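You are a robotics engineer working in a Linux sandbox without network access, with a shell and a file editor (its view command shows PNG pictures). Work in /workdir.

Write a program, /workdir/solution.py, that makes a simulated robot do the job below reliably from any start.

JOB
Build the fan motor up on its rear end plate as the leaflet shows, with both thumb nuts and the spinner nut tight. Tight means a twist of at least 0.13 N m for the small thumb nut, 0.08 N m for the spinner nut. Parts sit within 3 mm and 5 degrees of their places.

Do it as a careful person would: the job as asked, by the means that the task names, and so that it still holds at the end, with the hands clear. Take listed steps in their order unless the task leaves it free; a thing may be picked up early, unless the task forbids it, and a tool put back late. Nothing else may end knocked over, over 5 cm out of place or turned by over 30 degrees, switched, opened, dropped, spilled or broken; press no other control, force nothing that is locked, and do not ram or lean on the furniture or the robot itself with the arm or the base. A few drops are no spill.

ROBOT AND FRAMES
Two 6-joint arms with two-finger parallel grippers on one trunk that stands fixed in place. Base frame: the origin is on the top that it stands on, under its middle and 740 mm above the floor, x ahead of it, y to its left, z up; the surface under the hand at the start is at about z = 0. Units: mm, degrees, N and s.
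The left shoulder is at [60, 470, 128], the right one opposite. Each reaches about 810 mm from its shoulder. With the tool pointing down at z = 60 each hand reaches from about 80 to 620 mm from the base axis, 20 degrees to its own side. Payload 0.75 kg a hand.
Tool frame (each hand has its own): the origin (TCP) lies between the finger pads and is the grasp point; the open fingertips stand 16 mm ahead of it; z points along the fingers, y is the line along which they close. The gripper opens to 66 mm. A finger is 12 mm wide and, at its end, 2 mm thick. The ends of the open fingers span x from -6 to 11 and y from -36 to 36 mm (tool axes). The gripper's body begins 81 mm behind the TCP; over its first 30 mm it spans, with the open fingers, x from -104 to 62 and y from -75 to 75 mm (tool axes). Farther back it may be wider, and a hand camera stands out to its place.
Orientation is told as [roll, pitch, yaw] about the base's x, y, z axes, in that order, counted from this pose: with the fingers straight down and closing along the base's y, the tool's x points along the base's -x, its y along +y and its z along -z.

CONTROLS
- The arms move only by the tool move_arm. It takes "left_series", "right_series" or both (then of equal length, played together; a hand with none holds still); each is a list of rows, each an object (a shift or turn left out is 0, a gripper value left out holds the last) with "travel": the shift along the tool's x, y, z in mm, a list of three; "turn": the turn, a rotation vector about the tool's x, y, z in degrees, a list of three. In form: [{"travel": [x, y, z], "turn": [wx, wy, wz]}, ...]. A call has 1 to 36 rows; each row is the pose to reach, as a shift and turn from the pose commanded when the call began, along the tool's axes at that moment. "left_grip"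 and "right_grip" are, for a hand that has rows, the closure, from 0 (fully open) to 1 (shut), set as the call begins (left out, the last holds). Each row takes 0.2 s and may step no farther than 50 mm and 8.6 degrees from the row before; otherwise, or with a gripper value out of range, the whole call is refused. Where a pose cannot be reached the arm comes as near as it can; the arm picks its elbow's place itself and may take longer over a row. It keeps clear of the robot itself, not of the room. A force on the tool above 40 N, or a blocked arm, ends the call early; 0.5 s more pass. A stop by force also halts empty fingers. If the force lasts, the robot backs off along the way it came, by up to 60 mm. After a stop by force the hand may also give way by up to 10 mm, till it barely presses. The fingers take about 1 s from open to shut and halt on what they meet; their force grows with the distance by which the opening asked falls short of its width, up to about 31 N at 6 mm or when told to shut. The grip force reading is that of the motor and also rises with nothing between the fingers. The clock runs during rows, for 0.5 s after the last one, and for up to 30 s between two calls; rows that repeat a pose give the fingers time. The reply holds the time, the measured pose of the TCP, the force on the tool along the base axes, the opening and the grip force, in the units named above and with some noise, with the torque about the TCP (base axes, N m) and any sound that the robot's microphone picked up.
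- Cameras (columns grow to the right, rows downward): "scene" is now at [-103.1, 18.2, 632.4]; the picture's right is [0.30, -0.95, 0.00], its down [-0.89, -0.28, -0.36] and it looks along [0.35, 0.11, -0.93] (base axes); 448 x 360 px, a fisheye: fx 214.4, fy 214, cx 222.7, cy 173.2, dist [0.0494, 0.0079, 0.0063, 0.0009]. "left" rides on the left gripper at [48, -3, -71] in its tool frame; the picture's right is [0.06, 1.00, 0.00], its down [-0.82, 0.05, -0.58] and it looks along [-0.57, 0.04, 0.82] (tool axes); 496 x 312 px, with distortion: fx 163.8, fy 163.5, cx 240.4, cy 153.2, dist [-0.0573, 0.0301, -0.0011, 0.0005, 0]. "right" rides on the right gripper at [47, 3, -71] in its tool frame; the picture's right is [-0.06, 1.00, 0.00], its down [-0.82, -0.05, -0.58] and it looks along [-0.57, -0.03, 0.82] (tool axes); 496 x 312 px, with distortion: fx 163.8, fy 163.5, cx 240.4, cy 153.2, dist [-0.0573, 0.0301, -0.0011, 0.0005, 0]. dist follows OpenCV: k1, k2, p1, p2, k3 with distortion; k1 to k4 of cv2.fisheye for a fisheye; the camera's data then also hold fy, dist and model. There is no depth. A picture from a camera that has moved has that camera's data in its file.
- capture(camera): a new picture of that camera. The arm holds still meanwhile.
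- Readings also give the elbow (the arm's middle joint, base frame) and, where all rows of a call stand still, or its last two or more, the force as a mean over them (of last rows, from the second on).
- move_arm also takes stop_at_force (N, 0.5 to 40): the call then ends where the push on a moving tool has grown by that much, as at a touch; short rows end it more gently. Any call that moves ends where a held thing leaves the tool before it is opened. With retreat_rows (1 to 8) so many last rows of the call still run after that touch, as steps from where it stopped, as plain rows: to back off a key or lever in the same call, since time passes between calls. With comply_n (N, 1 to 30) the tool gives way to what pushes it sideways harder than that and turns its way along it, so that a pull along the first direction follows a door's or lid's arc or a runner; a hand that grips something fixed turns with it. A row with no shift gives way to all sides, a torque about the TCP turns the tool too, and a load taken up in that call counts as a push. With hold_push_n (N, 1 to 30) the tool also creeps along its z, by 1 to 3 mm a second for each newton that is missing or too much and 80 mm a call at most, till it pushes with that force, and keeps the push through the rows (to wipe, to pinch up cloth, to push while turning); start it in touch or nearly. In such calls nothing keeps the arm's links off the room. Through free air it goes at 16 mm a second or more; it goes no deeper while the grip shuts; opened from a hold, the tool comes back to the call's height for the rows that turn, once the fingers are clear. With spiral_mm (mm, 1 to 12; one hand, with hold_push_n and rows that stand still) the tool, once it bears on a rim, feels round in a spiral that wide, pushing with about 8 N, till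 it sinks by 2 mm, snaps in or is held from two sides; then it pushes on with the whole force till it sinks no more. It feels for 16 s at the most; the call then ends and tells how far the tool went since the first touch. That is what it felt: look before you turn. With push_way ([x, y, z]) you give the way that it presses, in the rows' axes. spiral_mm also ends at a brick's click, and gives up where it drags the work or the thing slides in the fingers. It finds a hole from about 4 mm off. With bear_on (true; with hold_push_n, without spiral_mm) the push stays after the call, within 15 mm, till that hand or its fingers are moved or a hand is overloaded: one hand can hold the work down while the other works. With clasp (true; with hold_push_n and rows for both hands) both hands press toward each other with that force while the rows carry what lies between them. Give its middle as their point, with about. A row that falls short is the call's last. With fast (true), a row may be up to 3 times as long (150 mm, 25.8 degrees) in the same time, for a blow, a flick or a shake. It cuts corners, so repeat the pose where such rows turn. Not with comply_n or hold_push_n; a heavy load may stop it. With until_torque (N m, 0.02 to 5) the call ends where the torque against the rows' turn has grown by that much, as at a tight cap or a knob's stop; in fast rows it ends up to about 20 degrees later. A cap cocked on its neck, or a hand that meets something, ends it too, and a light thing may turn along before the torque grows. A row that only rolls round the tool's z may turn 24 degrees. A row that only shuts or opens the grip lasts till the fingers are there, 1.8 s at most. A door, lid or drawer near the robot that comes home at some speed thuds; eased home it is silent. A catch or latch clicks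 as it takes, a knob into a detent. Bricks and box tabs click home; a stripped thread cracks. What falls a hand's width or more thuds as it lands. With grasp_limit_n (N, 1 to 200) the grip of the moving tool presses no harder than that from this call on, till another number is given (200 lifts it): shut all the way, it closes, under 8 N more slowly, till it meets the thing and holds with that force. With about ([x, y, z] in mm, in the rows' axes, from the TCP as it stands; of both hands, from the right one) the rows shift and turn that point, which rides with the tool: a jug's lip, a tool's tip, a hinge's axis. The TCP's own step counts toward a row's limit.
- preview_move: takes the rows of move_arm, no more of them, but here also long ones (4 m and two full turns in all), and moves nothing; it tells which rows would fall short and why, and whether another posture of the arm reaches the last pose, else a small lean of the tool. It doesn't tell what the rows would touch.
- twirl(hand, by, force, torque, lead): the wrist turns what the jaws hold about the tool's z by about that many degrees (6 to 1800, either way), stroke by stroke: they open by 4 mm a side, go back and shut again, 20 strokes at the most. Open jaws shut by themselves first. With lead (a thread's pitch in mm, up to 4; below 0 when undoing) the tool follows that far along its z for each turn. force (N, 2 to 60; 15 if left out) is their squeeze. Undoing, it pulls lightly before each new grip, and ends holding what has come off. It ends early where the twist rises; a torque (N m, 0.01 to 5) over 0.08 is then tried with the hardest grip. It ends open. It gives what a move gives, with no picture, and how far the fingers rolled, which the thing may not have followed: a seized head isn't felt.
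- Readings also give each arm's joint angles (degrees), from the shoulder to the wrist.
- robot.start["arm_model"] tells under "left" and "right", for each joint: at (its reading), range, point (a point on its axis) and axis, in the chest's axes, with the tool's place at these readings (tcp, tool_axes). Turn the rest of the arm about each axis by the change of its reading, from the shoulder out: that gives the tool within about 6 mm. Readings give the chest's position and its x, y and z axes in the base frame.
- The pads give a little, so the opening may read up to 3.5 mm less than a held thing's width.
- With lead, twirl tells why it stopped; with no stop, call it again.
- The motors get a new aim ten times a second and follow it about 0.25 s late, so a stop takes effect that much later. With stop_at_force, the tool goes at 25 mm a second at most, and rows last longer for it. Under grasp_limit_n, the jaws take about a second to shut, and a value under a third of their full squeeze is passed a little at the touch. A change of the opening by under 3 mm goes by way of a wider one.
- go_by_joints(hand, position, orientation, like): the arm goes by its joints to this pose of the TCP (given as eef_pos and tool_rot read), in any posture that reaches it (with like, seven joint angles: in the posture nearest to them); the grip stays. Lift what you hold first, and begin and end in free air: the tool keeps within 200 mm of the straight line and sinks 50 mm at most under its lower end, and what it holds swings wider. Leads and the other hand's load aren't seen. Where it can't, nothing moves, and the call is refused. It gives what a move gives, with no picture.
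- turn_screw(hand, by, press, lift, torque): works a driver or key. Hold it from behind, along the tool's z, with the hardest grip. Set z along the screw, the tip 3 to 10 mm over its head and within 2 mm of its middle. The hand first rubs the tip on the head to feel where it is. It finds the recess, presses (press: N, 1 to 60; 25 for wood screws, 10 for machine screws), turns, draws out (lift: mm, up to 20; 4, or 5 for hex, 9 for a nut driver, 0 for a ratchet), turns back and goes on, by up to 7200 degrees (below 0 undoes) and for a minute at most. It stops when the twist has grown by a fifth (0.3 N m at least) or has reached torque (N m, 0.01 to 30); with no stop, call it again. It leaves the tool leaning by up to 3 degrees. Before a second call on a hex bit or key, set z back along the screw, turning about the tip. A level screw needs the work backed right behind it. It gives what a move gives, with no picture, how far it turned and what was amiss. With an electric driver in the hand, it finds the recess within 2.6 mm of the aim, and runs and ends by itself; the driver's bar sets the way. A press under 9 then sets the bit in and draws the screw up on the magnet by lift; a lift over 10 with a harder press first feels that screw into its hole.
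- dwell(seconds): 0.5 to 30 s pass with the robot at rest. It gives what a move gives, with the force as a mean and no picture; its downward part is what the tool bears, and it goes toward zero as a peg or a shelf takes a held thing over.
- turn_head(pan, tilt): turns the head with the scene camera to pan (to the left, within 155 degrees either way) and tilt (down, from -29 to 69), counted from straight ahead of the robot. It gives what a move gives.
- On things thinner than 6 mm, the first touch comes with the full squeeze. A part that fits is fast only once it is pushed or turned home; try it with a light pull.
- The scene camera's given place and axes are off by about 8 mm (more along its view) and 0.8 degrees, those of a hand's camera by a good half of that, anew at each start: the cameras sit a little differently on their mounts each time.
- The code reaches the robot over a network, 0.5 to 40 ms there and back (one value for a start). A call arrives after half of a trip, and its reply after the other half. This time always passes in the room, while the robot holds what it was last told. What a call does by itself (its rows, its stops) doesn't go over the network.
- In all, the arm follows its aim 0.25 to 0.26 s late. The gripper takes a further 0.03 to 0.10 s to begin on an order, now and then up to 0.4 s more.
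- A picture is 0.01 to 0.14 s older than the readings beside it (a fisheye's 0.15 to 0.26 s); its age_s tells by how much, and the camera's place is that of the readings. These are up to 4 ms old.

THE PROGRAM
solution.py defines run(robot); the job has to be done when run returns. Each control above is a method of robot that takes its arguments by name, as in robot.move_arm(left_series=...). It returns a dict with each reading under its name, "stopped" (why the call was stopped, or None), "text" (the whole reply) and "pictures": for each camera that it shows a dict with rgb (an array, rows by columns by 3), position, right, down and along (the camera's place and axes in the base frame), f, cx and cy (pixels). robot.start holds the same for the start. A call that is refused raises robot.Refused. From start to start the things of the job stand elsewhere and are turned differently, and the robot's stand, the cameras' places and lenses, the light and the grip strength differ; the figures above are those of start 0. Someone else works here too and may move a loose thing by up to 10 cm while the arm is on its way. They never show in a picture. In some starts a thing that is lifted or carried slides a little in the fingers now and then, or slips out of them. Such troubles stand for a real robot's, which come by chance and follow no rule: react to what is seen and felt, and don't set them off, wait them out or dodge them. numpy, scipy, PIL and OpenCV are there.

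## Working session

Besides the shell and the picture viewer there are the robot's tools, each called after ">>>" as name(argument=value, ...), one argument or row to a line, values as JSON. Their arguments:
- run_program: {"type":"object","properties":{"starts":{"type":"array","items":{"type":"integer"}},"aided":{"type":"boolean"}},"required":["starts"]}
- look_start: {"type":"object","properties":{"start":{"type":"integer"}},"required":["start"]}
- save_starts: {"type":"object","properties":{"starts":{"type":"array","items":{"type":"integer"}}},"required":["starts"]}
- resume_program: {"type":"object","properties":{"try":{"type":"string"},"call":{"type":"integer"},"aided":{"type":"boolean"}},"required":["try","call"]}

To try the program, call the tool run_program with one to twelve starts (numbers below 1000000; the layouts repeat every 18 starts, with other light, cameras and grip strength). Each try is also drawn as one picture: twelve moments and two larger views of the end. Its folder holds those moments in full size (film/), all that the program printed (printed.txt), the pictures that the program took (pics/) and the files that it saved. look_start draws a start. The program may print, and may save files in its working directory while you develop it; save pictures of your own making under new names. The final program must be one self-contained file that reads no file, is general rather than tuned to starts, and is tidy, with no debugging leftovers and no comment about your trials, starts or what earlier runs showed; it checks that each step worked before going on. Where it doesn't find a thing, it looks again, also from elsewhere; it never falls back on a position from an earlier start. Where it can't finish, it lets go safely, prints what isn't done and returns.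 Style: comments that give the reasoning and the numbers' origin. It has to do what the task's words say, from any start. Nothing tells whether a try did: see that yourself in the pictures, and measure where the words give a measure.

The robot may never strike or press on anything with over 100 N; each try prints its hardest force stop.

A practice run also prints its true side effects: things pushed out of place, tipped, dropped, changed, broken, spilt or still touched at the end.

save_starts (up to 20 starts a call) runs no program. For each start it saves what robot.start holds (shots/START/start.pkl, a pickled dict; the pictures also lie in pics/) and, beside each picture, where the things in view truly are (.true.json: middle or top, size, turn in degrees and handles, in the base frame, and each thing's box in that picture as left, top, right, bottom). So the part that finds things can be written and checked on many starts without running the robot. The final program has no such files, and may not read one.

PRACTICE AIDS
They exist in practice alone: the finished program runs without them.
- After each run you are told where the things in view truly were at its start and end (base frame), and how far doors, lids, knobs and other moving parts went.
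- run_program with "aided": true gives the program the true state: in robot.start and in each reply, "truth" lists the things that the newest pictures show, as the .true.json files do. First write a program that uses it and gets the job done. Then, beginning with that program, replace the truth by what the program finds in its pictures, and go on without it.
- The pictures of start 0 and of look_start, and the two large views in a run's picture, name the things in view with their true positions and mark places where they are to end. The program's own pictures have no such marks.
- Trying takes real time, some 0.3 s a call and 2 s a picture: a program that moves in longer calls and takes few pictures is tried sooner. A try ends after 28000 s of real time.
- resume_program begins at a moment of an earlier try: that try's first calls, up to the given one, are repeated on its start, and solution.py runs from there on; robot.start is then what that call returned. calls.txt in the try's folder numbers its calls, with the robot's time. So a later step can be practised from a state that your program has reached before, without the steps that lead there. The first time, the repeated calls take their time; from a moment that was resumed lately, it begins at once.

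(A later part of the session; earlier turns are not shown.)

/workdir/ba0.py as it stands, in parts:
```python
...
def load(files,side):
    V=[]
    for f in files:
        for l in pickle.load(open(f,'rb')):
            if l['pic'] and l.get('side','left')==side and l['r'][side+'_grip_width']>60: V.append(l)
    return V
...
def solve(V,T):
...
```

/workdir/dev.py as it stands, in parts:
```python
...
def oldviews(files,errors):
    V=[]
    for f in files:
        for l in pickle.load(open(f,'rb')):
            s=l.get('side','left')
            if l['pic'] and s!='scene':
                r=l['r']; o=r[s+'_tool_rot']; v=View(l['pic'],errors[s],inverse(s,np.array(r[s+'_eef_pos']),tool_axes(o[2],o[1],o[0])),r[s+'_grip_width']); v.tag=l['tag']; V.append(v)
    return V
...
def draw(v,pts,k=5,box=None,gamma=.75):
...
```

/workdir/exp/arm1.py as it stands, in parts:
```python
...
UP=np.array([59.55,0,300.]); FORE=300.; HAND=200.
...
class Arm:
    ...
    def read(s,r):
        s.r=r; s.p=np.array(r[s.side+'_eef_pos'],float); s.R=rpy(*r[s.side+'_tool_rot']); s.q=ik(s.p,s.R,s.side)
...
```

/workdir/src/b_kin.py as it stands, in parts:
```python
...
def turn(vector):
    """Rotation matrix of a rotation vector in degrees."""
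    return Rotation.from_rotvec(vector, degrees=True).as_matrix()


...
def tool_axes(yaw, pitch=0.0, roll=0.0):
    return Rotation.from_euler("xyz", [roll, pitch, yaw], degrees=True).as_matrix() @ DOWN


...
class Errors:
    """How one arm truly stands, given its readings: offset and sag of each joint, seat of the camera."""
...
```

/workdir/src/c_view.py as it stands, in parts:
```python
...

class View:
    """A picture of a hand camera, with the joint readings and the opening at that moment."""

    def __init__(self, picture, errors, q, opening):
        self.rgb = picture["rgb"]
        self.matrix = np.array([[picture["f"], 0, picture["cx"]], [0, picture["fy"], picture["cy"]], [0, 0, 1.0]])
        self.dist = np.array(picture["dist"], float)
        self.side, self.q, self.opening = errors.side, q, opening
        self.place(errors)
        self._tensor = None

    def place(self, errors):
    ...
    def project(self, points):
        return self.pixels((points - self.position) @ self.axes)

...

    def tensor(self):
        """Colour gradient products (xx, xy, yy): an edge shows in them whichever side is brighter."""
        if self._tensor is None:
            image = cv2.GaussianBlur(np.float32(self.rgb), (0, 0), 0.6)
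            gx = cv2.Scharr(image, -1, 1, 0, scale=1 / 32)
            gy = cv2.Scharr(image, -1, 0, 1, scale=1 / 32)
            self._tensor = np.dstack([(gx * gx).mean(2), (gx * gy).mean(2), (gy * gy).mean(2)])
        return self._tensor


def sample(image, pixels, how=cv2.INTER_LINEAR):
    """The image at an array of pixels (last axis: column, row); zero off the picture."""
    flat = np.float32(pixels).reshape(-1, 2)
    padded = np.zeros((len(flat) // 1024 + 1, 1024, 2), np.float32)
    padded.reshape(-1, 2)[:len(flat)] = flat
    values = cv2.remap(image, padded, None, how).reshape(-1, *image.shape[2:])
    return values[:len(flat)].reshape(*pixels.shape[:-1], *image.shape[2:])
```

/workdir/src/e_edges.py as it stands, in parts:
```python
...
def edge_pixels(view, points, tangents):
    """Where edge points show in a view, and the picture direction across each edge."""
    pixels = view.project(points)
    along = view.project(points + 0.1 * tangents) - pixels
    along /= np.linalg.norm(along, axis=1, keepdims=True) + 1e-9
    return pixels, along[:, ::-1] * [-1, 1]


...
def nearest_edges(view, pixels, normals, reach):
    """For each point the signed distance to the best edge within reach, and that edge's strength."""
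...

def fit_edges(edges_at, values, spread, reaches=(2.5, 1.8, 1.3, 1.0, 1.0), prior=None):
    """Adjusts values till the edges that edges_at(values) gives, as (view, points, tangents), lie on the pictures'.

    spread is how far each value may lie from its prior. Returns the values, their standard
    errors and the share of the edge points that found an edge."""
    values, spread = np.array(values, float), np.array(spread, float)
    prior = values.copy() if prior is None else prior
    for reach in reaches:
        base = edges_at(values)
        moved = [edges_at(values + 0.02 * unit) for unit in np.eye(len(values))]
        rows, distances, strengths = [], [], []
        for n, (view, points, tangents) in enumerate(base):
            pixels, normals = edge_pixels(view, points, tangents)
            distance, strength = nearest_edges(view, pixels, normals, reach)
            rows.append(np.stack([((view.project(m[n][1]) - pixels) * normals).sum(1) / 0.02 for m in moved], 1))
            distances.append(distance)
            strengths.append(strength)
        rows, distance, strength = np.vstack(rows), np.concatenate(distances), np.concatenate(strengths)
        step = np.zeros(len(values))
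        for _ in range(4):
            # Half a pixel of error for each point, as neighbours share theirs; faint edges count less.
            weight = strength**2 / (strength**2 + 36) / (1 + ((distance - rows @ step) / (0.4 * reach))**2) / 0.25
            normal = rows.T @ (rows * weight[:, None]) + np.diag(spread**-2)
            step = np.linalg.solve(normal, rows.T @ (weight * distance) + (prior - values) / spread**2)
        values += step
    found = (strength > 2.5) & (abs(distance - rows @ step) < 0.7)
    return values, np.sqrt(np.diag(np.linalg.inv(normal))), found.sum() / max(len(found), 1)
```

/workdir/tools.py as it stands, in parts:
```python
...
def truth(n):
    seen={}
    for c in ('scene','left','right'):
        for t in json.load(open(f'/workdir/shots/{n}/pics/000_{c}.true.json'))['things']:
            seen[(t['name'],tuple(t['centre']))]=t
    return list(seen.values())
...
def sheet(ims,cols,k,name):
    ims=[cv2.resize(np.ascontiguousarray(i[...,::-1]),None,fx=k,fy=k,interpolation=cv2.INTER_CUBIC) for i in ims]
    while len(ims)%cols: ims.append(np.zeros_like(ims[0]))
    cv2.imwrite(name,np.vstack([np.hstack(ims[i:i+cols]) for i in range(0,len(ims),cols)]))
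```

```bash
cd /workdir; ls v | head -80; ls runs; cat solution.py; cat exp/base.py | head -60
```

```text
a.png
all0.png
all1.png
b.png
r0.png
s1.png
002_start1
003_start1
004_start1
005_start1
005_start2
005_start5
006_start1
import numpy as np, cv2, pickle, time
from scipy.spatial.transform import Rotation as Rot
R0=np.diag([-1.,1,-1])
def rpy(r,p,y): return Rot.from_euler('xyz',[r,p,y],degrees=True).as_matrix()@R0
def rx(a): c,s=np.cos(a),np.sin(a); return np.array([[1,0,0],[0,c,-s],[0,s,c]])
def ry(a): c,s=np.cos(a),np.sin(a); return np.array([[c,0,s],[0,1,0],[-s,0,c]])
def rz(a): c,s=np.cos(a),np.sin(a); return np.array([[c,-s,0],[s,c,0],[0,0,1]])
UP=np.array([59.55,0,300.]); FORE=300.; HAND=200.
def fk(q,side,hand=HAND):
    """q in degrees (6); signs as read"""
    s=1 if side=='left' else -1; q=np.radians(q)
    R=rz(-s*q[0])@ry(q[1]); p=np.array([60,470*s,128.])+R@UP
    R=R@ry(q[2]); p=p+R[:,2]*FORE
    R=R@rz(-s*q[3])@ry(q[4])@rz(-s*q[5])
    return p+R[:,2]*hand,R
def ik(p,R,side,hand=HAND):
    s=1 if side=='left' else -1
    w=p-R[:,2]*hand-[60,470*s,128.]; a=np.arctan2(w[1],w[0]); r=np.hypot(w[0],w[1]); D=np.linalg.norm(w); U=np.linalg.norm(UP); o=np.arctan2(UP[0],UP[2])
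    q1=np.arctan2(r,w[2])-np.arccos(np.clip((U*U+D*D-FORE**2)/(2*U*D),-1,1))-o
    q2=np.arccos(np.clip((D*D-U*U-FORE**2)/(2*U*FORE),-1,1))+o
    M=(rz(a)@ry(q1+q2)).T@R
    q3=np.arctan2(M[1,2],M[0,2]); q4=np.arccos(M[2,2]); q5=np.arctan2(M[2,1],-M[2,0])
    return np.degrees([-s*a,q1,q2,-s*q3,q4,-s*q5])
def jac(q,side):
    p,R=fk(q,side); J=np.zeros((6,6))
    for i in range(6):
        d=np.array(q,float); d[i]+=1e-3; p2,R2=fk(d,side)
        J[:3,i]=(p2-p)/np.radians(1e-3)/1000; J[3:,i]=Rot.from_matrix(R2@R.T).as_rotvec()/np.radians(1e-3)
    return J
BAND=np.array([.27,.55,.45,.25,.12,.27])
def sag(q):
    a=np.radians(q); r1=305.9*np.sin(a[1]+.196); r2=300*np.sin(a[1]+a[2])
    return np.array([0,.45*(r1+r2*.75)/400,.45*r2/300,0,0,0])
class Arm:
    def __init__(s,robot,side):
        s.robot=robot; s.side=side; s.read(robot.start); s.u=s.q-sag(s.q); s.s=np.zeros(6); s.log=[]
    def read(s,r):
        s.r=r; s.p=np.array(r[s.side+'_eef_pos'],float); s.R=rpy(*r[s.side+'_tool_rot']); s.q=ik(s.p,s.R,s.side)
    def reset(s,p,o):
        s.read(s.robot.go_by_joints(hand=s.side,position=list(map(float,p)),orientation=o)); s.u=ik(np.array(p,float),rpy(*o),s.side); s.s=np.zeros(6)
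    def send(s,us,grip=None,**kw):
        p0,R0=fk(s.u,s.side); rows=[]
        for u in us:
            p,R=fk(u,s.side); rows.append({'travel':(R0.T@(p-p0)).tolist(),'turn':Rot.from_matrix(R0.T@R).as_rotvec(degrees=True).tolist()})
        a={s.side+'_series':rows}
        if grip is not None: a[s.side+'_grip']=grip
        s.read(s.robot.move_arm(**a,**kw)); s.u=np.array(us[-1]); return s.r
    def go(s,p,R,step=35,hold=1,**kw):
        p=np.array(p,float); w=Rot.from_matrix(R@s.R.T).as_rotvec()
        n=int(max(1,np.ceil(np.linalg.norm(p-s.p)/step),np.ceil(np.degrees(np.linalg.norm(w))/6.5)))
        qs=[s.q]+[ik(s.p+(p-s.p)*i/n,Rot.from_rotvec(w*i/n).as_matrix()@s.R,s.side) for i in range(1,n+1)]
        assert np.linalg.norm(fk(qs[-1],s.side)[0]-p)<.1,'out of reach'
        off=s.u+sag(s.q)-s.q-s.s; st=s.s.copy(); us=[]
        for a,b in zip(qs,qs[1:]):
            st=np.where(abs(b-a)>.03,np.sign(b-a)*BAND,st); us.append(b-sag(b)+st+off)
        q0,u0,s0=s.q,s.u,s.s
        s.send(us+[us[-1]]*hold,**kw)
        raw=s0+(s.u+sag(s.q)-u0-sag(q0))-(s.q-q0)
        s.s=np.clip(raw,-1.6*BAND,1.6*BAND); moved=abs(s.q-q0)>.15
        s.s=np.where(moved&(np.sign(s.q-q0)==np.sign(st)),st,s.s)
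        s.log.append(dict(want=qs[-1],q=s.q,u=s.u,q0=q0,p=s.p,pw=p,n=n,hold=hold))
        return s.r
    def still(s,n=1,**kw): return s.send([s.u]*n,**kw)
def run(robot):
    L=Arm(robot,'left'); Rt=Arm(robot,'right'); log=[]; D=rpy(0,0,0)
    def shot(a,tag):
        a.still(2); o=L if a is Rt else Rt
        log.append(dict(tag=tag,side=a.side,r={k:v for k,v in a.r.items() if k!='pictures'},pic=robot.capture(camera=a.side)['pictures'][a.side]))
    L.reset([300,400,280],[0,0,0]); Rt.reset([300,-400,280],[0,0,0])
    L.go([330,380,110],rpy(0,10,0))
    for g in (0,.3,.55,.8,1): L.still(5,grip=g); shot(L,'finger')
    L.still(5,grip=.7); L.go([330,330,220],D); L.go([300,60,260],D)
    Rt.go([300,-200,260],rpy(0,0,90)); Rt.go([300,-130,270],rpy(0,-45,90))
    for yaw in (0,45,90): L.go([300,60,260],rpy(0,0,yaw)); shot(Rt,'gripper')
    L.go([330,330,250],D,grip=0)
    for p,pit in (([330,-90,200],-20),([320,-70,160],-30)):
        Rt.go(p,rpy(0,pit,90)); shot(Rt,'side')
    Rt.go([300,-150,250],rpy(0,0,90)); Rt.go([300,-200,250],D)
    def close(a,name,p,z,yaws):
        for yaw in yaws:
            R=rpy(0,0,yaw); t=np.array([p[0],p[1],0.])-([4,7,0] if a is L else 0)+6*R[:,0]
            a.go(t+[0,0,175],R); a.go(t+[0,0,z],R); shot(a,name); a.go(t+[0,0,175],R)
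    close(L,'stator',[233,408],75,(0,45)); close(L,'washer',[433,283],60,(0,)); close(L,'sleeve',[303,238],55,(0,)); close(L,'bearing',[251,216],60,(60,))
    close(L,'nut',[236,23],55,(45,)); close(L,'plate',[244,116],75,(-45,))
    close(L,'fixture',[319,90],150,(-45,0,45,90))
    close(L,'rotor',[192,173],165,(0,)); close(L,'rotor',[132,173],165,(0,))
    L.go([300,200,200],D); rng=np.random.default_rng(0); conv=[]
    for k in range(8):
        t=np.array([320,120,170])+rng.uniform(-1,1,3)*(15 if k%2 else 3); e=[]
        for i in range(6): L.go(t,D,hold=0); e.append((L.p-t).round(1))
        conv.append(e)
    L.go([300,400,250],D)
    close(Rt,'impeller',[392,-91],70,(0,)); close(Rt,'collar',[182,-146],55,(0,)); close(Rt,'spinner',[113,-5],65,(-90,))
    pickle.dump(log,open('log.pkl','wb')); pickle.dump((L.log,Rt.log,conv),open('moves.pkl','wb'))
import numpy as np, cv2, pickle, time
from scipy.spatial.transform import Rotation as Rot
R0=np.diag([-1.,1,-1])
def rpy(r,p,y): return Rot.from_euler('xyz',[r,p,y],degrees=True).as_matrix()@R0
class Arm:
    def __init__(s,robot,side):
        s.robot=robot; s.side=side; s.r=robot.start
        s.p=np.array(s.r[side+'_eef_pos'],float); s.R=rpy(*s.r[side+'_tool_rot'])
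    def pos(s): return np.array(s.r[s.side+'_eef_pos'],float)
    def rot(s): return rpy(*s.r[s.side+'_tool_rot'])
    def go(s,p=None,R=None,grip=None,step=40,hold=0,**kw):
        p=s.p if p is None else np.array(p,float); R=s.R if R is None else R
        d=s.R.T@(p-s.p); w=Rot.from_matrix(s.R.T@R).as_rotvec(degrees=True)
        n=int(max(1,np.ceil(np.linalg.norm(d)/step),np.ceil(np.linalg.norm(w)/8)))
        rows=[{'travel':list(map(float,d*min(i,n)/n)),'turn':list(map(float,w*min(i,n)/n))} for i in range(1,n+1+hold)]
        a={s.side+'_series':rows}
        if grip is not None: a[s.side+'_grip']=grip
        s.r=s.robot.move_arm(**a,**kw); s.p,s.R=p,R
        return s.r
    def cap(s): 
        s.r=s.robot.capture(camera=s.side); return s.r['pictures'][s.side]
```

View /workdir/start0/pics/000_scene.png

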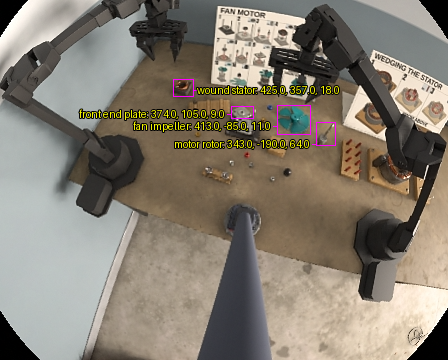

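```bash
cd /workdir; ls pics runs/006_start1 runs/006_start1/* | head -80; python -c "
from dev import *
for t in truth(1): print(t['name'],t['centre'],t.get('size'),{k:v for k,v in t.items() if k not in ('name','centre','size','box')})
E=pickle.load(open('exp/err1.pkl','rb')); print(E)
errors={s:Errors(s,E[s]) for s in E}
V=oldviews(['runs/006_start1/log.pkl'],errors)
sheet([V[i].rgb for i in (8,9,17,18,19,20)],2,1.6,'v/a.png')
"
```

```text
runs/006_start1/calls.txt
runs/006_start1/film.png
runs/006_start1/log.pkl
runs/006_start1/moves.pkl
runs/006_start1/printed.txt
runs/006_start1/solution.py

pics:

runs/006_start1:
calls.txt
film
film.png
log.pkl
moves.pkl
pics
printed.txt
solution.py

runs/006_start1/film:
00_0s.png
01_16s.png
02_29s.png
03_50s.png
04_61s.png
05_78s.png
06_90s.png
07_107s.png
08_123s.png
09_144s.png
10_160s.png
11_182s.png

runs/006_start1/pics:
000_left.json
000_left.png
000_right.json
000_right.png
000_scene.json
000_scene.png
007_left.json
007_left.png
010_left.json
010_left.png
014_left.json
014_left.png
017_left.json
017_left.png
021_left.json
021_left.png
031_right.json
031_right.png
034_right.json
034_right.png
038_right.json
038_right.png
043_right.json
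043_right.png
046_right.json
046_right.png
053_left.json
053_left.png
059_left.json
059_left.png
065_left.json
065_left.png
071_left.json
071_left.png
078_left.json
078_left.png
084_left.json
084_left.png
090_left.json
090_left.png
096_left.json
096_left.png
102_left.json
102_left.png
107_left.json
107_left.png
motor bearing [256.0, 190.0, 21.0] [22.0, 22.0, 7.0] {'yaw': -78.0, 'tilt': 0, 'foot_top_z': [17.0, 24.0]}
motor bearing [246.0, 243.0, 21.0] [22.0, 22.0, 7.0] {'yaw': -78.0, 'tilt': 0, 'foot_top_z': [17.0, 24.0]}
stud sleeve [293.0, -113.0, 8.0] [12.0, 12.0, 16.0] {'yaw': 32.0, 'tilt': 0, 'foot_top_z': [0.0, 16.0]}
stud sleeve [303.0, 238.0, 8.0] [12.0, 12.0, 16.0] {'yaw': -110.0, 'tilt': 0, 'foot_top_z': [0.0, 16.0]}
stud sleeve [171.0, -12.0, 8.0] [12.0, 12.0, 16.0] {'yaw': 135.0, 'tilt': 0, 'foot_top_z': [0.0, 16.0]}
stud sleeve [403.0, 63.0, 8.0] [12.0, 12.0, 16.0] {'yaw': -2.0, 'tilt': 0, 'foot_top_z': [0.0, 16.0]}
wound stator [233.0, 408.0, 18.0] [58.0, 58.0, 36.0] {'yaw': 82.0, 'tilt': 0, 'foot_top_z': [0.0, 36.0]}
motor rotor [172.0, 173.0, 64.0] [30.0, 30.0, 127.0] {'yaw': -126.0, 'tilt': 0, 'foot_top_z': [0.0, 127.0]}
shaft spacer [460.0, 46.0, 7.0] [14.0, 14.0, 13.0] {'yaw': 66.0, 'tilt': 0, 'foot_top_z': [0.0, 13.0]}
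front end plate [244.0, 116.0, 9.0] [58.0, 58.0, 9.0] {'yaw': -172.0, 'tilt': 8, 'foot_top_z': [0.0, 18.0]}
fibre washer [449.0, 275.0, 18.0] [15.0, 15.0, 2.0] {'yaw': -118.0, 'tilt': 0, 'foot_top_z': [17.0, 20.0]}
fibre washer [418.0, 292.0, 18.0] [15.0, 15.0, 2.0] {'yaw': -118.0, 'tilt': 0, 'foot_top_z': [17.0, 20.0]}
drive collar [182.0, -146.0, 5.0] [18.0, 18.0, 9.0] {'yaw': 83.0, 'tilt': 0, 'foot_top_z': [0.0, 9.0]}
fan impeller [392.0, -91.0, 11.0] [120.0, 120.0, 22.0] {'yaw': 106.0, 'tilt': 0, 'foot_top_z': [0.0, 22.0]}
small thumb nut [236.0, 23.0, 7.0] [17.0, 17.0, 14.0] {'yaw': 53.0, 'tilt': 0, 'foot_top_z': [0.0, 14.0]}
small thumb nut [218.0, -117.0, 7.0] [17.0, 17.0, 14.0] {'yaw': -163.0, 'tilt': 0, 'foot_top_z': [0.0, 14.0]}
{'left': array([-0.91,  0.31, -0.07,  0.52,  2.44,  4.09,  0.02, -0.38, -0.09, -0.13, -1.42,  0.99,  4.88, -0.04, -0.51, -0.06]), 'right': array([ 0.01, -1.04,  0.48,  1.96, -1.94,  2.56,  0.35,  0.23,  0.06,  0.67,  1.07, -0.62, -0.45,  0.25,  0.35,  0.04])}
```

View /workdir/v/a.png

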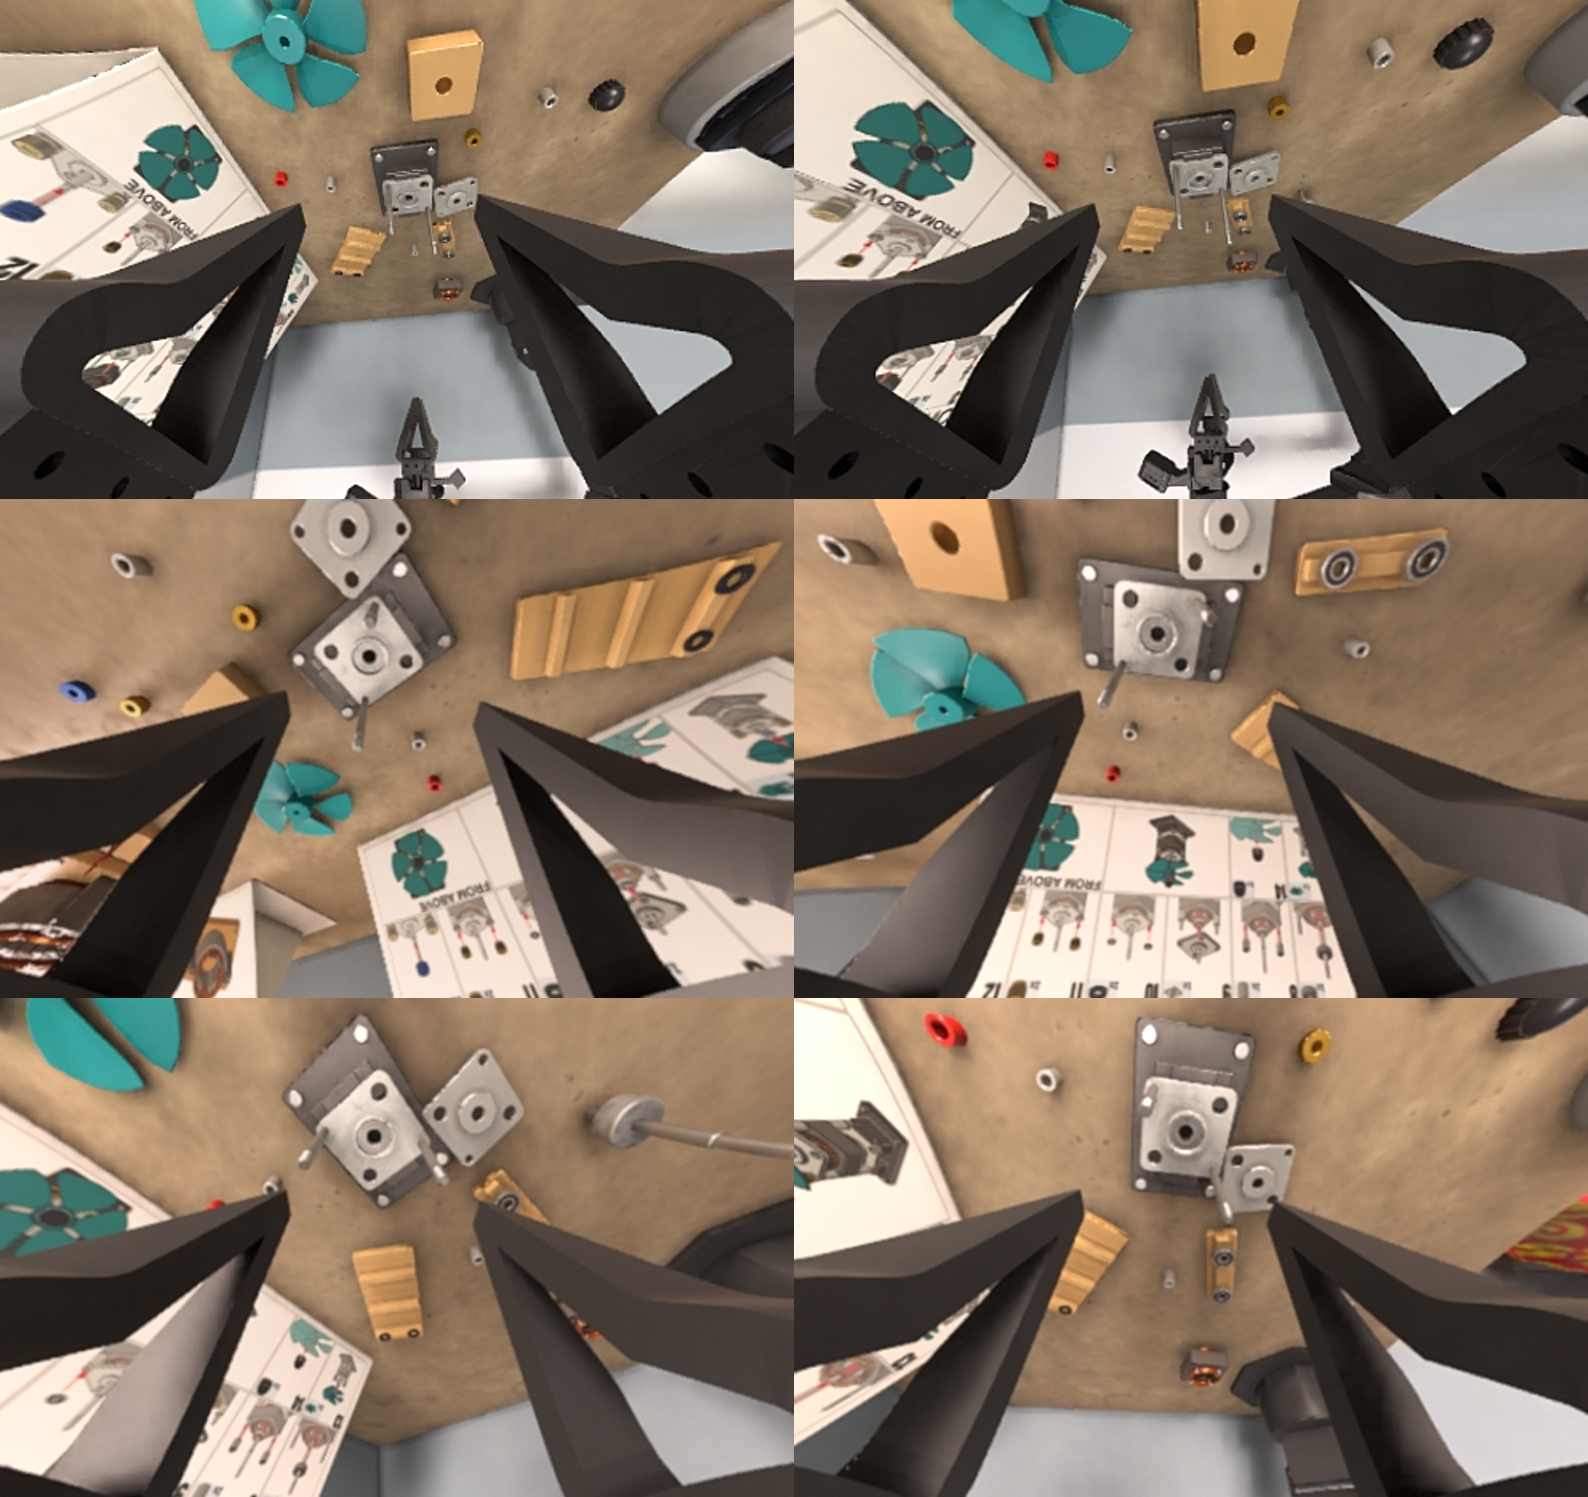

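```bash
cd /workdir; cat > t4.py <<'E'
from dev import *
E=pickle.load(open('exp/err1.pkl','rb'))
errors={s:Errors(s,E[s]) for s in E}
V=oldviews(['runs/006_start1/log.pkl'],errors)
print([(i,v.tag) for i,v in enumerate(V)])
def crop(v,p,h):
    c=v.project(np.array([p],float))[0]; d=np.linalg.norm(v.position-p); r=h*164/d*1.15
    return draw(v,np.zeros((0,2)),400/(2*r),(c[0]-r,c[1]-r,2*r,2*r))[:400,:400]
L=[(10,(233,408,25),48),(11,(233,408,25),48),(12,(433,283,18),35),(13,(303,238,8),16),(14,(251,216,20),45),(15,(236,23,7),18),(16,(244,116,9),45),(23,(392,-91,15),66),(24,(182,-146,5),18),(25,(113,-5,12),24),(21,(172,173,60),60),(22,(172,173,70),70)]
sheet([cv2.resize(crop(V[i],p,h),(400,400)) for i,p,h in L],4,1,'v/a.png')
E
python t4.py
```

```text
[(0, 'finger'), (1, 'finger'), (2, 'finger'), (3, 'finger'), (4, 'finger'), (5, 'gripper'), (6, 'gripper'), (7, 'gripper'), (8, 'side'), (9, 'side'), (10, 'stator'), (11, 'stator'), (12, 'washer'), (13, 'sleeve'), (14, 'bearing'), (15, 'nut'), (16, 'plate'), (17, 'fixture'), (18, 'fixture'), (19, 'fixture'), (20, 'fixture'), (21, 'rotor'), (22, 'rotor'), (23, 'impeller'), (24, 'collar'), (25, 'spinner')]
```

View /workdir/v/a.png

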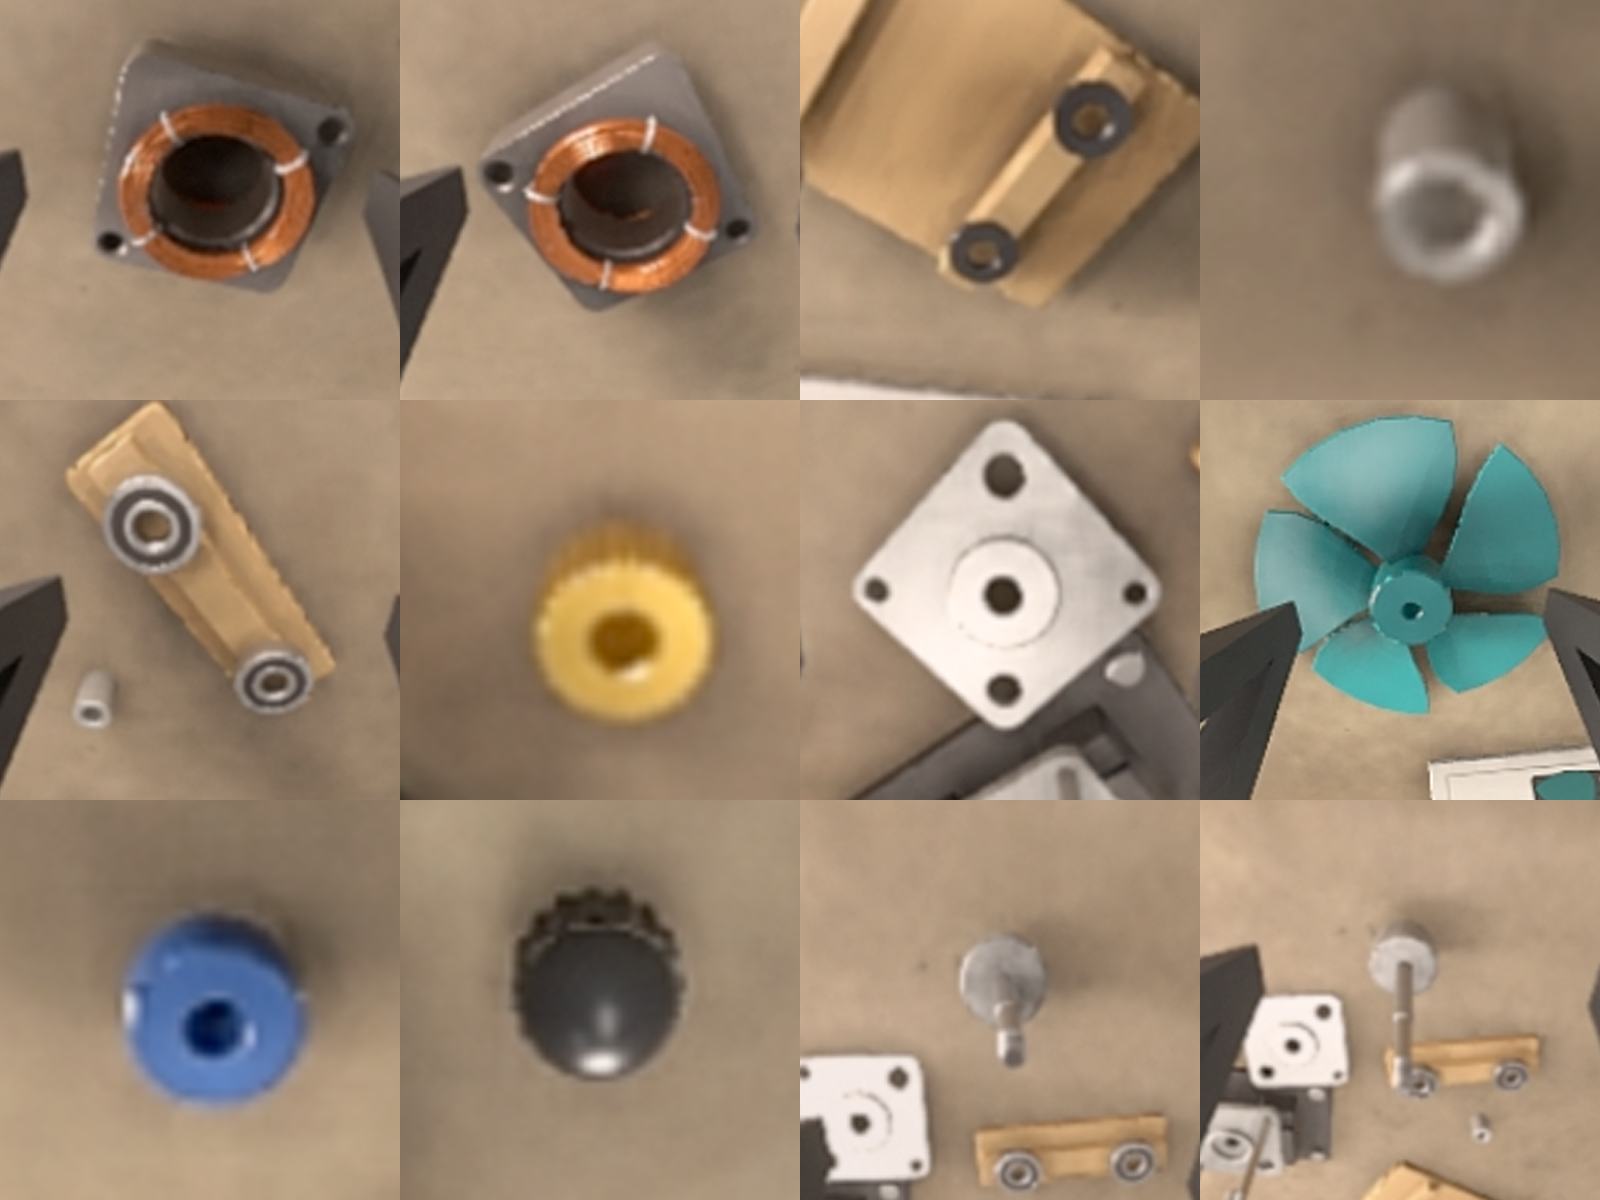

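```bash
cd /workdir; cat > src/e_shapes.py <<'E'


# -------------------------------------------------------------------- shapes

def circle(centre, radius, height, spacing):
    """Points round a level circle, with their tangents."""
    angles = np.linspace(0, 2 * np.pi, max(8, int(2 * np.pi * radius / spacing)), endpoint=False)
    c, s, level = np.cos(angles), np.sin(angles), np.zeros(len(angles))
    return np.c_[centre[0] + radius * c, centre[1] + radius * s, level + height, -s, c, level]


def line(a, b, spacing):
    """Points along a straight line, with their tangents."""
    a, b = np.array(a, float), np.array(b, float)
    length = np.linalg.norm(b - a)
    count = max(1, int(length / spacing))
    return np.c_[a + (b - a) * (np.arange(count)[:, None] + 0.5) / count, np.tile((b - a) / length, (count, 1))]


class Solid:
    """A convex body, bounded by planes, with upright round holes (x, y, diameter) through it."""

    def __init__(self, normals, offsets, holes=()):
        self.normals, self.offsets, self.holes = normals, offsets, holes

    def blocks(self, eye, points):
        """Which points this body hides from the eye. It counts 0.4 mm smaller, so that its own surface shows."""
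        ways = points - eye
        room, rate = self.offsets - 0.4 - self.normals @ eye, ways @ self.normals.T
        with np.errstate(divide="ignore", invalid="ignore"):
            crossing = room / rate
        enter = np.where(rate < 0, crossing, 0).max(1).clip(0, 1)
        leave = np.where(rate >= 0, crossing, 1).min(1).clip(0, 1)
        blocked = enter < leave
        for *centre, diameter in self.holes:
            off = [np.linalg.norm(eye[:2] + t[:, None] * ways[:, :2] - centre, axis=1) for t in (enter, leave)]
            blocked &= np.maximum(*off) > diameter / 2 + 0.4
        return blocked

    def edges(self, eye, spacing):
        return []


class Prism(Solid):
    """An upright cylinder, or, given a corner radius, a rounded box. Rings are circles that show on its top."""

    def __init__(self, width, bottom, top, at=(0, 0), holes=(), rings=(), corner=None, length=None):
        self.bottom, self.top, self.at, self.rings = bottom, top, np.array(at, float), rings
        self.corner = width / 2 if corner is None else corner
        self.flats = np.array([width, length or width]) / 2 - self.corner
        sides = circle((0, 0), 1, 0, 2 * np.pi / 24.5)[:, :3]
        offsets = abs(sides[:, :2]) @ self.flats + self.corner + sides[:, :2] @ self.at
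        super().__init__(np.vstack([sides, UP, -UP]), np.r_[offsets, top, -bottom], holes)

    def edges(self, eye, spacing):
        found = [circle(self.at, ring / 2, self.top, spacing) for ring in self.rings]
        for height in (self.top, self.bottom):
            rim = circle(self.at, self.corner, height, spacing)
            rim[:, :2] += np.sign(rim[:, :2] - self.at + 1e-6) * self.flats
            found += [rim] + [circle(hole, hole[2] / 2, height, spacing) for hole in self.holes]
            if self.flats.any():
                (x, y), r = self.flats, self.corner
                shift = np.r_[self.at, height]
                found += [line(shift + [s * (x + r), -y, 0], shift + [s * (x + r), y, 0], spacing) for s in (-1, 1)]
                found += [line(shift + [-x, s * (y + r), 0], shift + [x, s * (y + r), 0], spacing) for s in (-1, 1)]
        away = eye[:2] - self.at
        distance = np.linalg.norm(away)
        if not self.flats.any() and distance > self.corner:
            # The outline of a cylinder's side: where the lines of sight graze it.
            steep = np.hypot(distance, eye[2] - self.top) / distance
            for sign in (-1, 1):
                angle = np.arctan2(away[1], away[0]) + sign * np.arccos(self.corner / distance)
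                x, y = self.at + self.corner * np.array([np.cos(angle), np.sin(angle)])
                found.append(line((x, y, self.bottom), (x, y, self.top), spacing * steep))
        return found


class Dome(Solid):
    """The upper half of an upright spheroid."""

    def __init__(self, width, bottom, top):
        self.radii, self.centre = np.array([width / 2, width / 2, top - bottom]), bottom * UP
        rings = [circle((0, 0), np.cos(tilt), np.sin(tilt), 0.4)[:, :3] for tilt in (0, 0.4, 0.8, 1.2)]
        planes = ConvexHull(np.vstack(rings + [UP]) * self.radii + self.centre).equations
        super().__init__(planes[:, :3], -planes[:, 3])

    def edges(self, eye, spacing):
        # Scaled to a unit ball, its outline is the circle where the lines of sight graze it.
        eye = (eye - self.centre) / self.radii
        distance = np.linalg.norm(eye)
        axes = Rotation.align_vectors(eye, UP)[0].as_matrix()
        outline = circle((0, 0), np.sqrt(1 - distance**-2), 1 / distance, spacing / self.radii[0])
        points, tangents = outline[:, :3] @ axes.T, outline[:, 3:] @ axes.T
        return [np.c_[points * self.radii + self.centre, tangents * self.radii / self.radii[0]][points[:, 2] > 0]]


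class Thing:
    """A shape (a list of solids) at a place: the middle of its foot, and its axes."""

    def __init__(self, shape, position, axes=None):
        self.shape, self.position = shape, np.array(position, float)
        self.axes = np.eye(3) if axes is None else axes

    def at(self, x=0.0, y=0.0, z=0.0):
        return self.position + self.axes @ [x, y, z]

    def yaw(self):
        return np.degrees(np.arctan2(self.axes[1, 0], self.axes[0, 0]))

    def tilt(self):
        return np.degrees(np.arccos(np.clip(self.axes[2, 2], -1, 1)))

    def hides(self, eye, points):
        eye, points = (eye - self.position) @ self.axes, (points - self.position) @ self.axes
        return np.any([solid.blocks(eye, points) for solid in self.shape], axis=0)

    def edges(self, view, others=()):
        """The points of its edges that a view shows, about 1.5 pixels apart, with their tangents."""
        eye = (view.position - self.position) @ self.axes
        spacing = 1.5 * np.linalg.norm(eye) / view.matrix[0, 0]
        found = np.vstack([edge for solid in self.shape for edge in solid.edges(eye, spacing)])
        points, tangents = found[:, :3] @ self.axes.T + self.position, found[:, 3:] @ self.axes.T
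        shown = view.shows(points)
        for thing in (self, *others):
            if shown.any():
                shown[shown] = ~thing.hides(view.position, points[shown])
        return points[shown], tangents[shown]
E
git mv src/e_edges.py src/f_edges.py 2>/dev/null || mv src/e_edges.py src/f_edges.py
python - <<'E'
import re
s=open('/workdir/src/f_edges.py').read()
i=s.index('def fit_edges')
old=s[i:]
open('/workdir/devfit.py','w').write('from dev import *\n'+old)
s=s[:i]+'''def fit(thing, views, spread, others=(), frame=None, reaches=(2.5, 1.8, 1.3, 1.0, 1.0)):
    """Moves a thing till its edges lie on those of the pictures.

    spread tells how far it may shift (mm) and turn (degrees) along the axes of the frame.
    Returns the moved thing and the share of its edge points that found an edge."""
    frame = np.eye(3) if frame is None else frame
    spread, change, moved, share = np.maximum(spread, 1e-3), np.zeros(6), thing, 0.0
    for reach in reaches:
        rows, distances, strengths = [np.zeros((0, 6))], [[]], [[]]
        for view in views:
            points, tangents = moved.edges(view, others)
            if len(points):
                pixels, normals = edge_pixels(view, points, tangents)
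                distance, strength = nearest_edges(view, pixels, normals, reach)
                slope = ((view.project(points + 0.01 * frame.T[:, None]) - pixels) * normals).sum(2).T / 0.01
                rows.append(np.c_[slope, np.radians(np.cross((points - moved.position) @ frame, slope))])
                distances.append(distance)
                strengths.append(strength)
        rows, distance, strength = np.vstack(rows), np.concatenate(distances), np.concatenate(strengths)
        step = np.zeros(6)
        for _ in range(4):
            # Half a pixel of error for each point, as neighbours share theirs; faint edges count less.
            weight = strength**2 / (strength**2 + 36) / (1 + ((distance - rows @ step) / (0.4 * reach))**2) / 0.25
            step = np.linalg.solve(rows.T @ (rows * weight[:, None]) + np.diag(spread**-2),
                                   rows.T @ (weight * distance) - change / spread**2)
        change += step
        moved = Thing(thing.shape, thing.position + frame @ change[:3], turn(frame @ change[3:]) @ thing.axes)
        share = ((strength > 2.5) & (abs(distance - rows @ step) < 0.7)).sum() / max(len(distance), 12)
    return moved, share
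'''
open('/workdir/src/f_edges.py','w').write(s)
s=open('/workdir/src/c_view.py').read()
s=s.replace('''    def tensor(self):''','''    def free(self):
        """Mask of the picture's part that the fingers leave free."""
        if self._free is None:
            mask = np.full(self.rgb.shape[:2], 255, np.uint8)
            for side in (-1, 1):
                outline = self.project(self.tool_position + finger_outline(side, self.opening) @ self.tool_axes.T)
                corner = [mask.shape[1] * (side + 1) / 2, mask.shape[0]]
                cv2.fillPoly(mask, [np.int32(np.round(np.vstack([outline, corner])))], 0)
            self._free = cv2.erode(mask, np.ones((5, 5), np.uint8), borderValue=0)
        return self._free

    def shows(self, points):
        ahead = (points - self.position) @ self.axes[:, 2] > 10
        return ahead & (sample(self.free(), self.project(points), cv2.INTER_NEAREST) > 0)

    def tensor(self):''').replace("self._tensor = None\n","self._tensor = self._free = None\n")
s=s.replace('''class View:''','''# The two edges of a finger that bound it in its hand's picture, each from the tip to 35 mm above it, in
# the tool frame; y counts from the pad.
NEAR_EDGE = np.array([[8.25, 0.8, 15.1], [15.0, 17.06, -20.0]])
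FAR_EDGE = np.array([[-1.7, 0.0, 15.1], [-14.55, 3.6, -20.0]])


def finger_outline(side, opening):
    """Points round one finger, in the tool frame, as its hand's camera sees it."""
    near = NEAR_EDGE[0] + np.linspace(2.0, 0, 12)[:, None] * (NEAR_EDGE[1] - NEAR_EDGE[0])
    far = FAR_EDGE[0] + np.linspace(0, 2.0, 12)[:, None] * (FAR_EDGE[1] - FAR_EDGE[0])
    return (np.vstack([near, NEAR_EDGE[0] * [1, 0, 1], far]) + [0, opening / 2, 0]) * [1, side, 1]


class View:''')
open('/workdir/src/c_view.py','w').write(s)
E
cat > t4.py <<'E'
from dev import *
E=pickle.load(open('exp/err1.pkl','rb'))
errors={s:Errors(s,E[s]) for s in E}
V=oldviews(['runs/006_start1/log.pkl'],errors)
ims=[]
for i in (0,2,3,4,8,23):
    v=V[i]; im=(255*(v.rgb/255.)**.6).astype(np.uint8); m=v.free()==0; im[m,0]=np.minimum(255,im[m,0].astype(int)+70); ims.append(im)
sheet(ims,2,1.5,'v/a.png')
E
python t4.py
```

```text
(no output)
```

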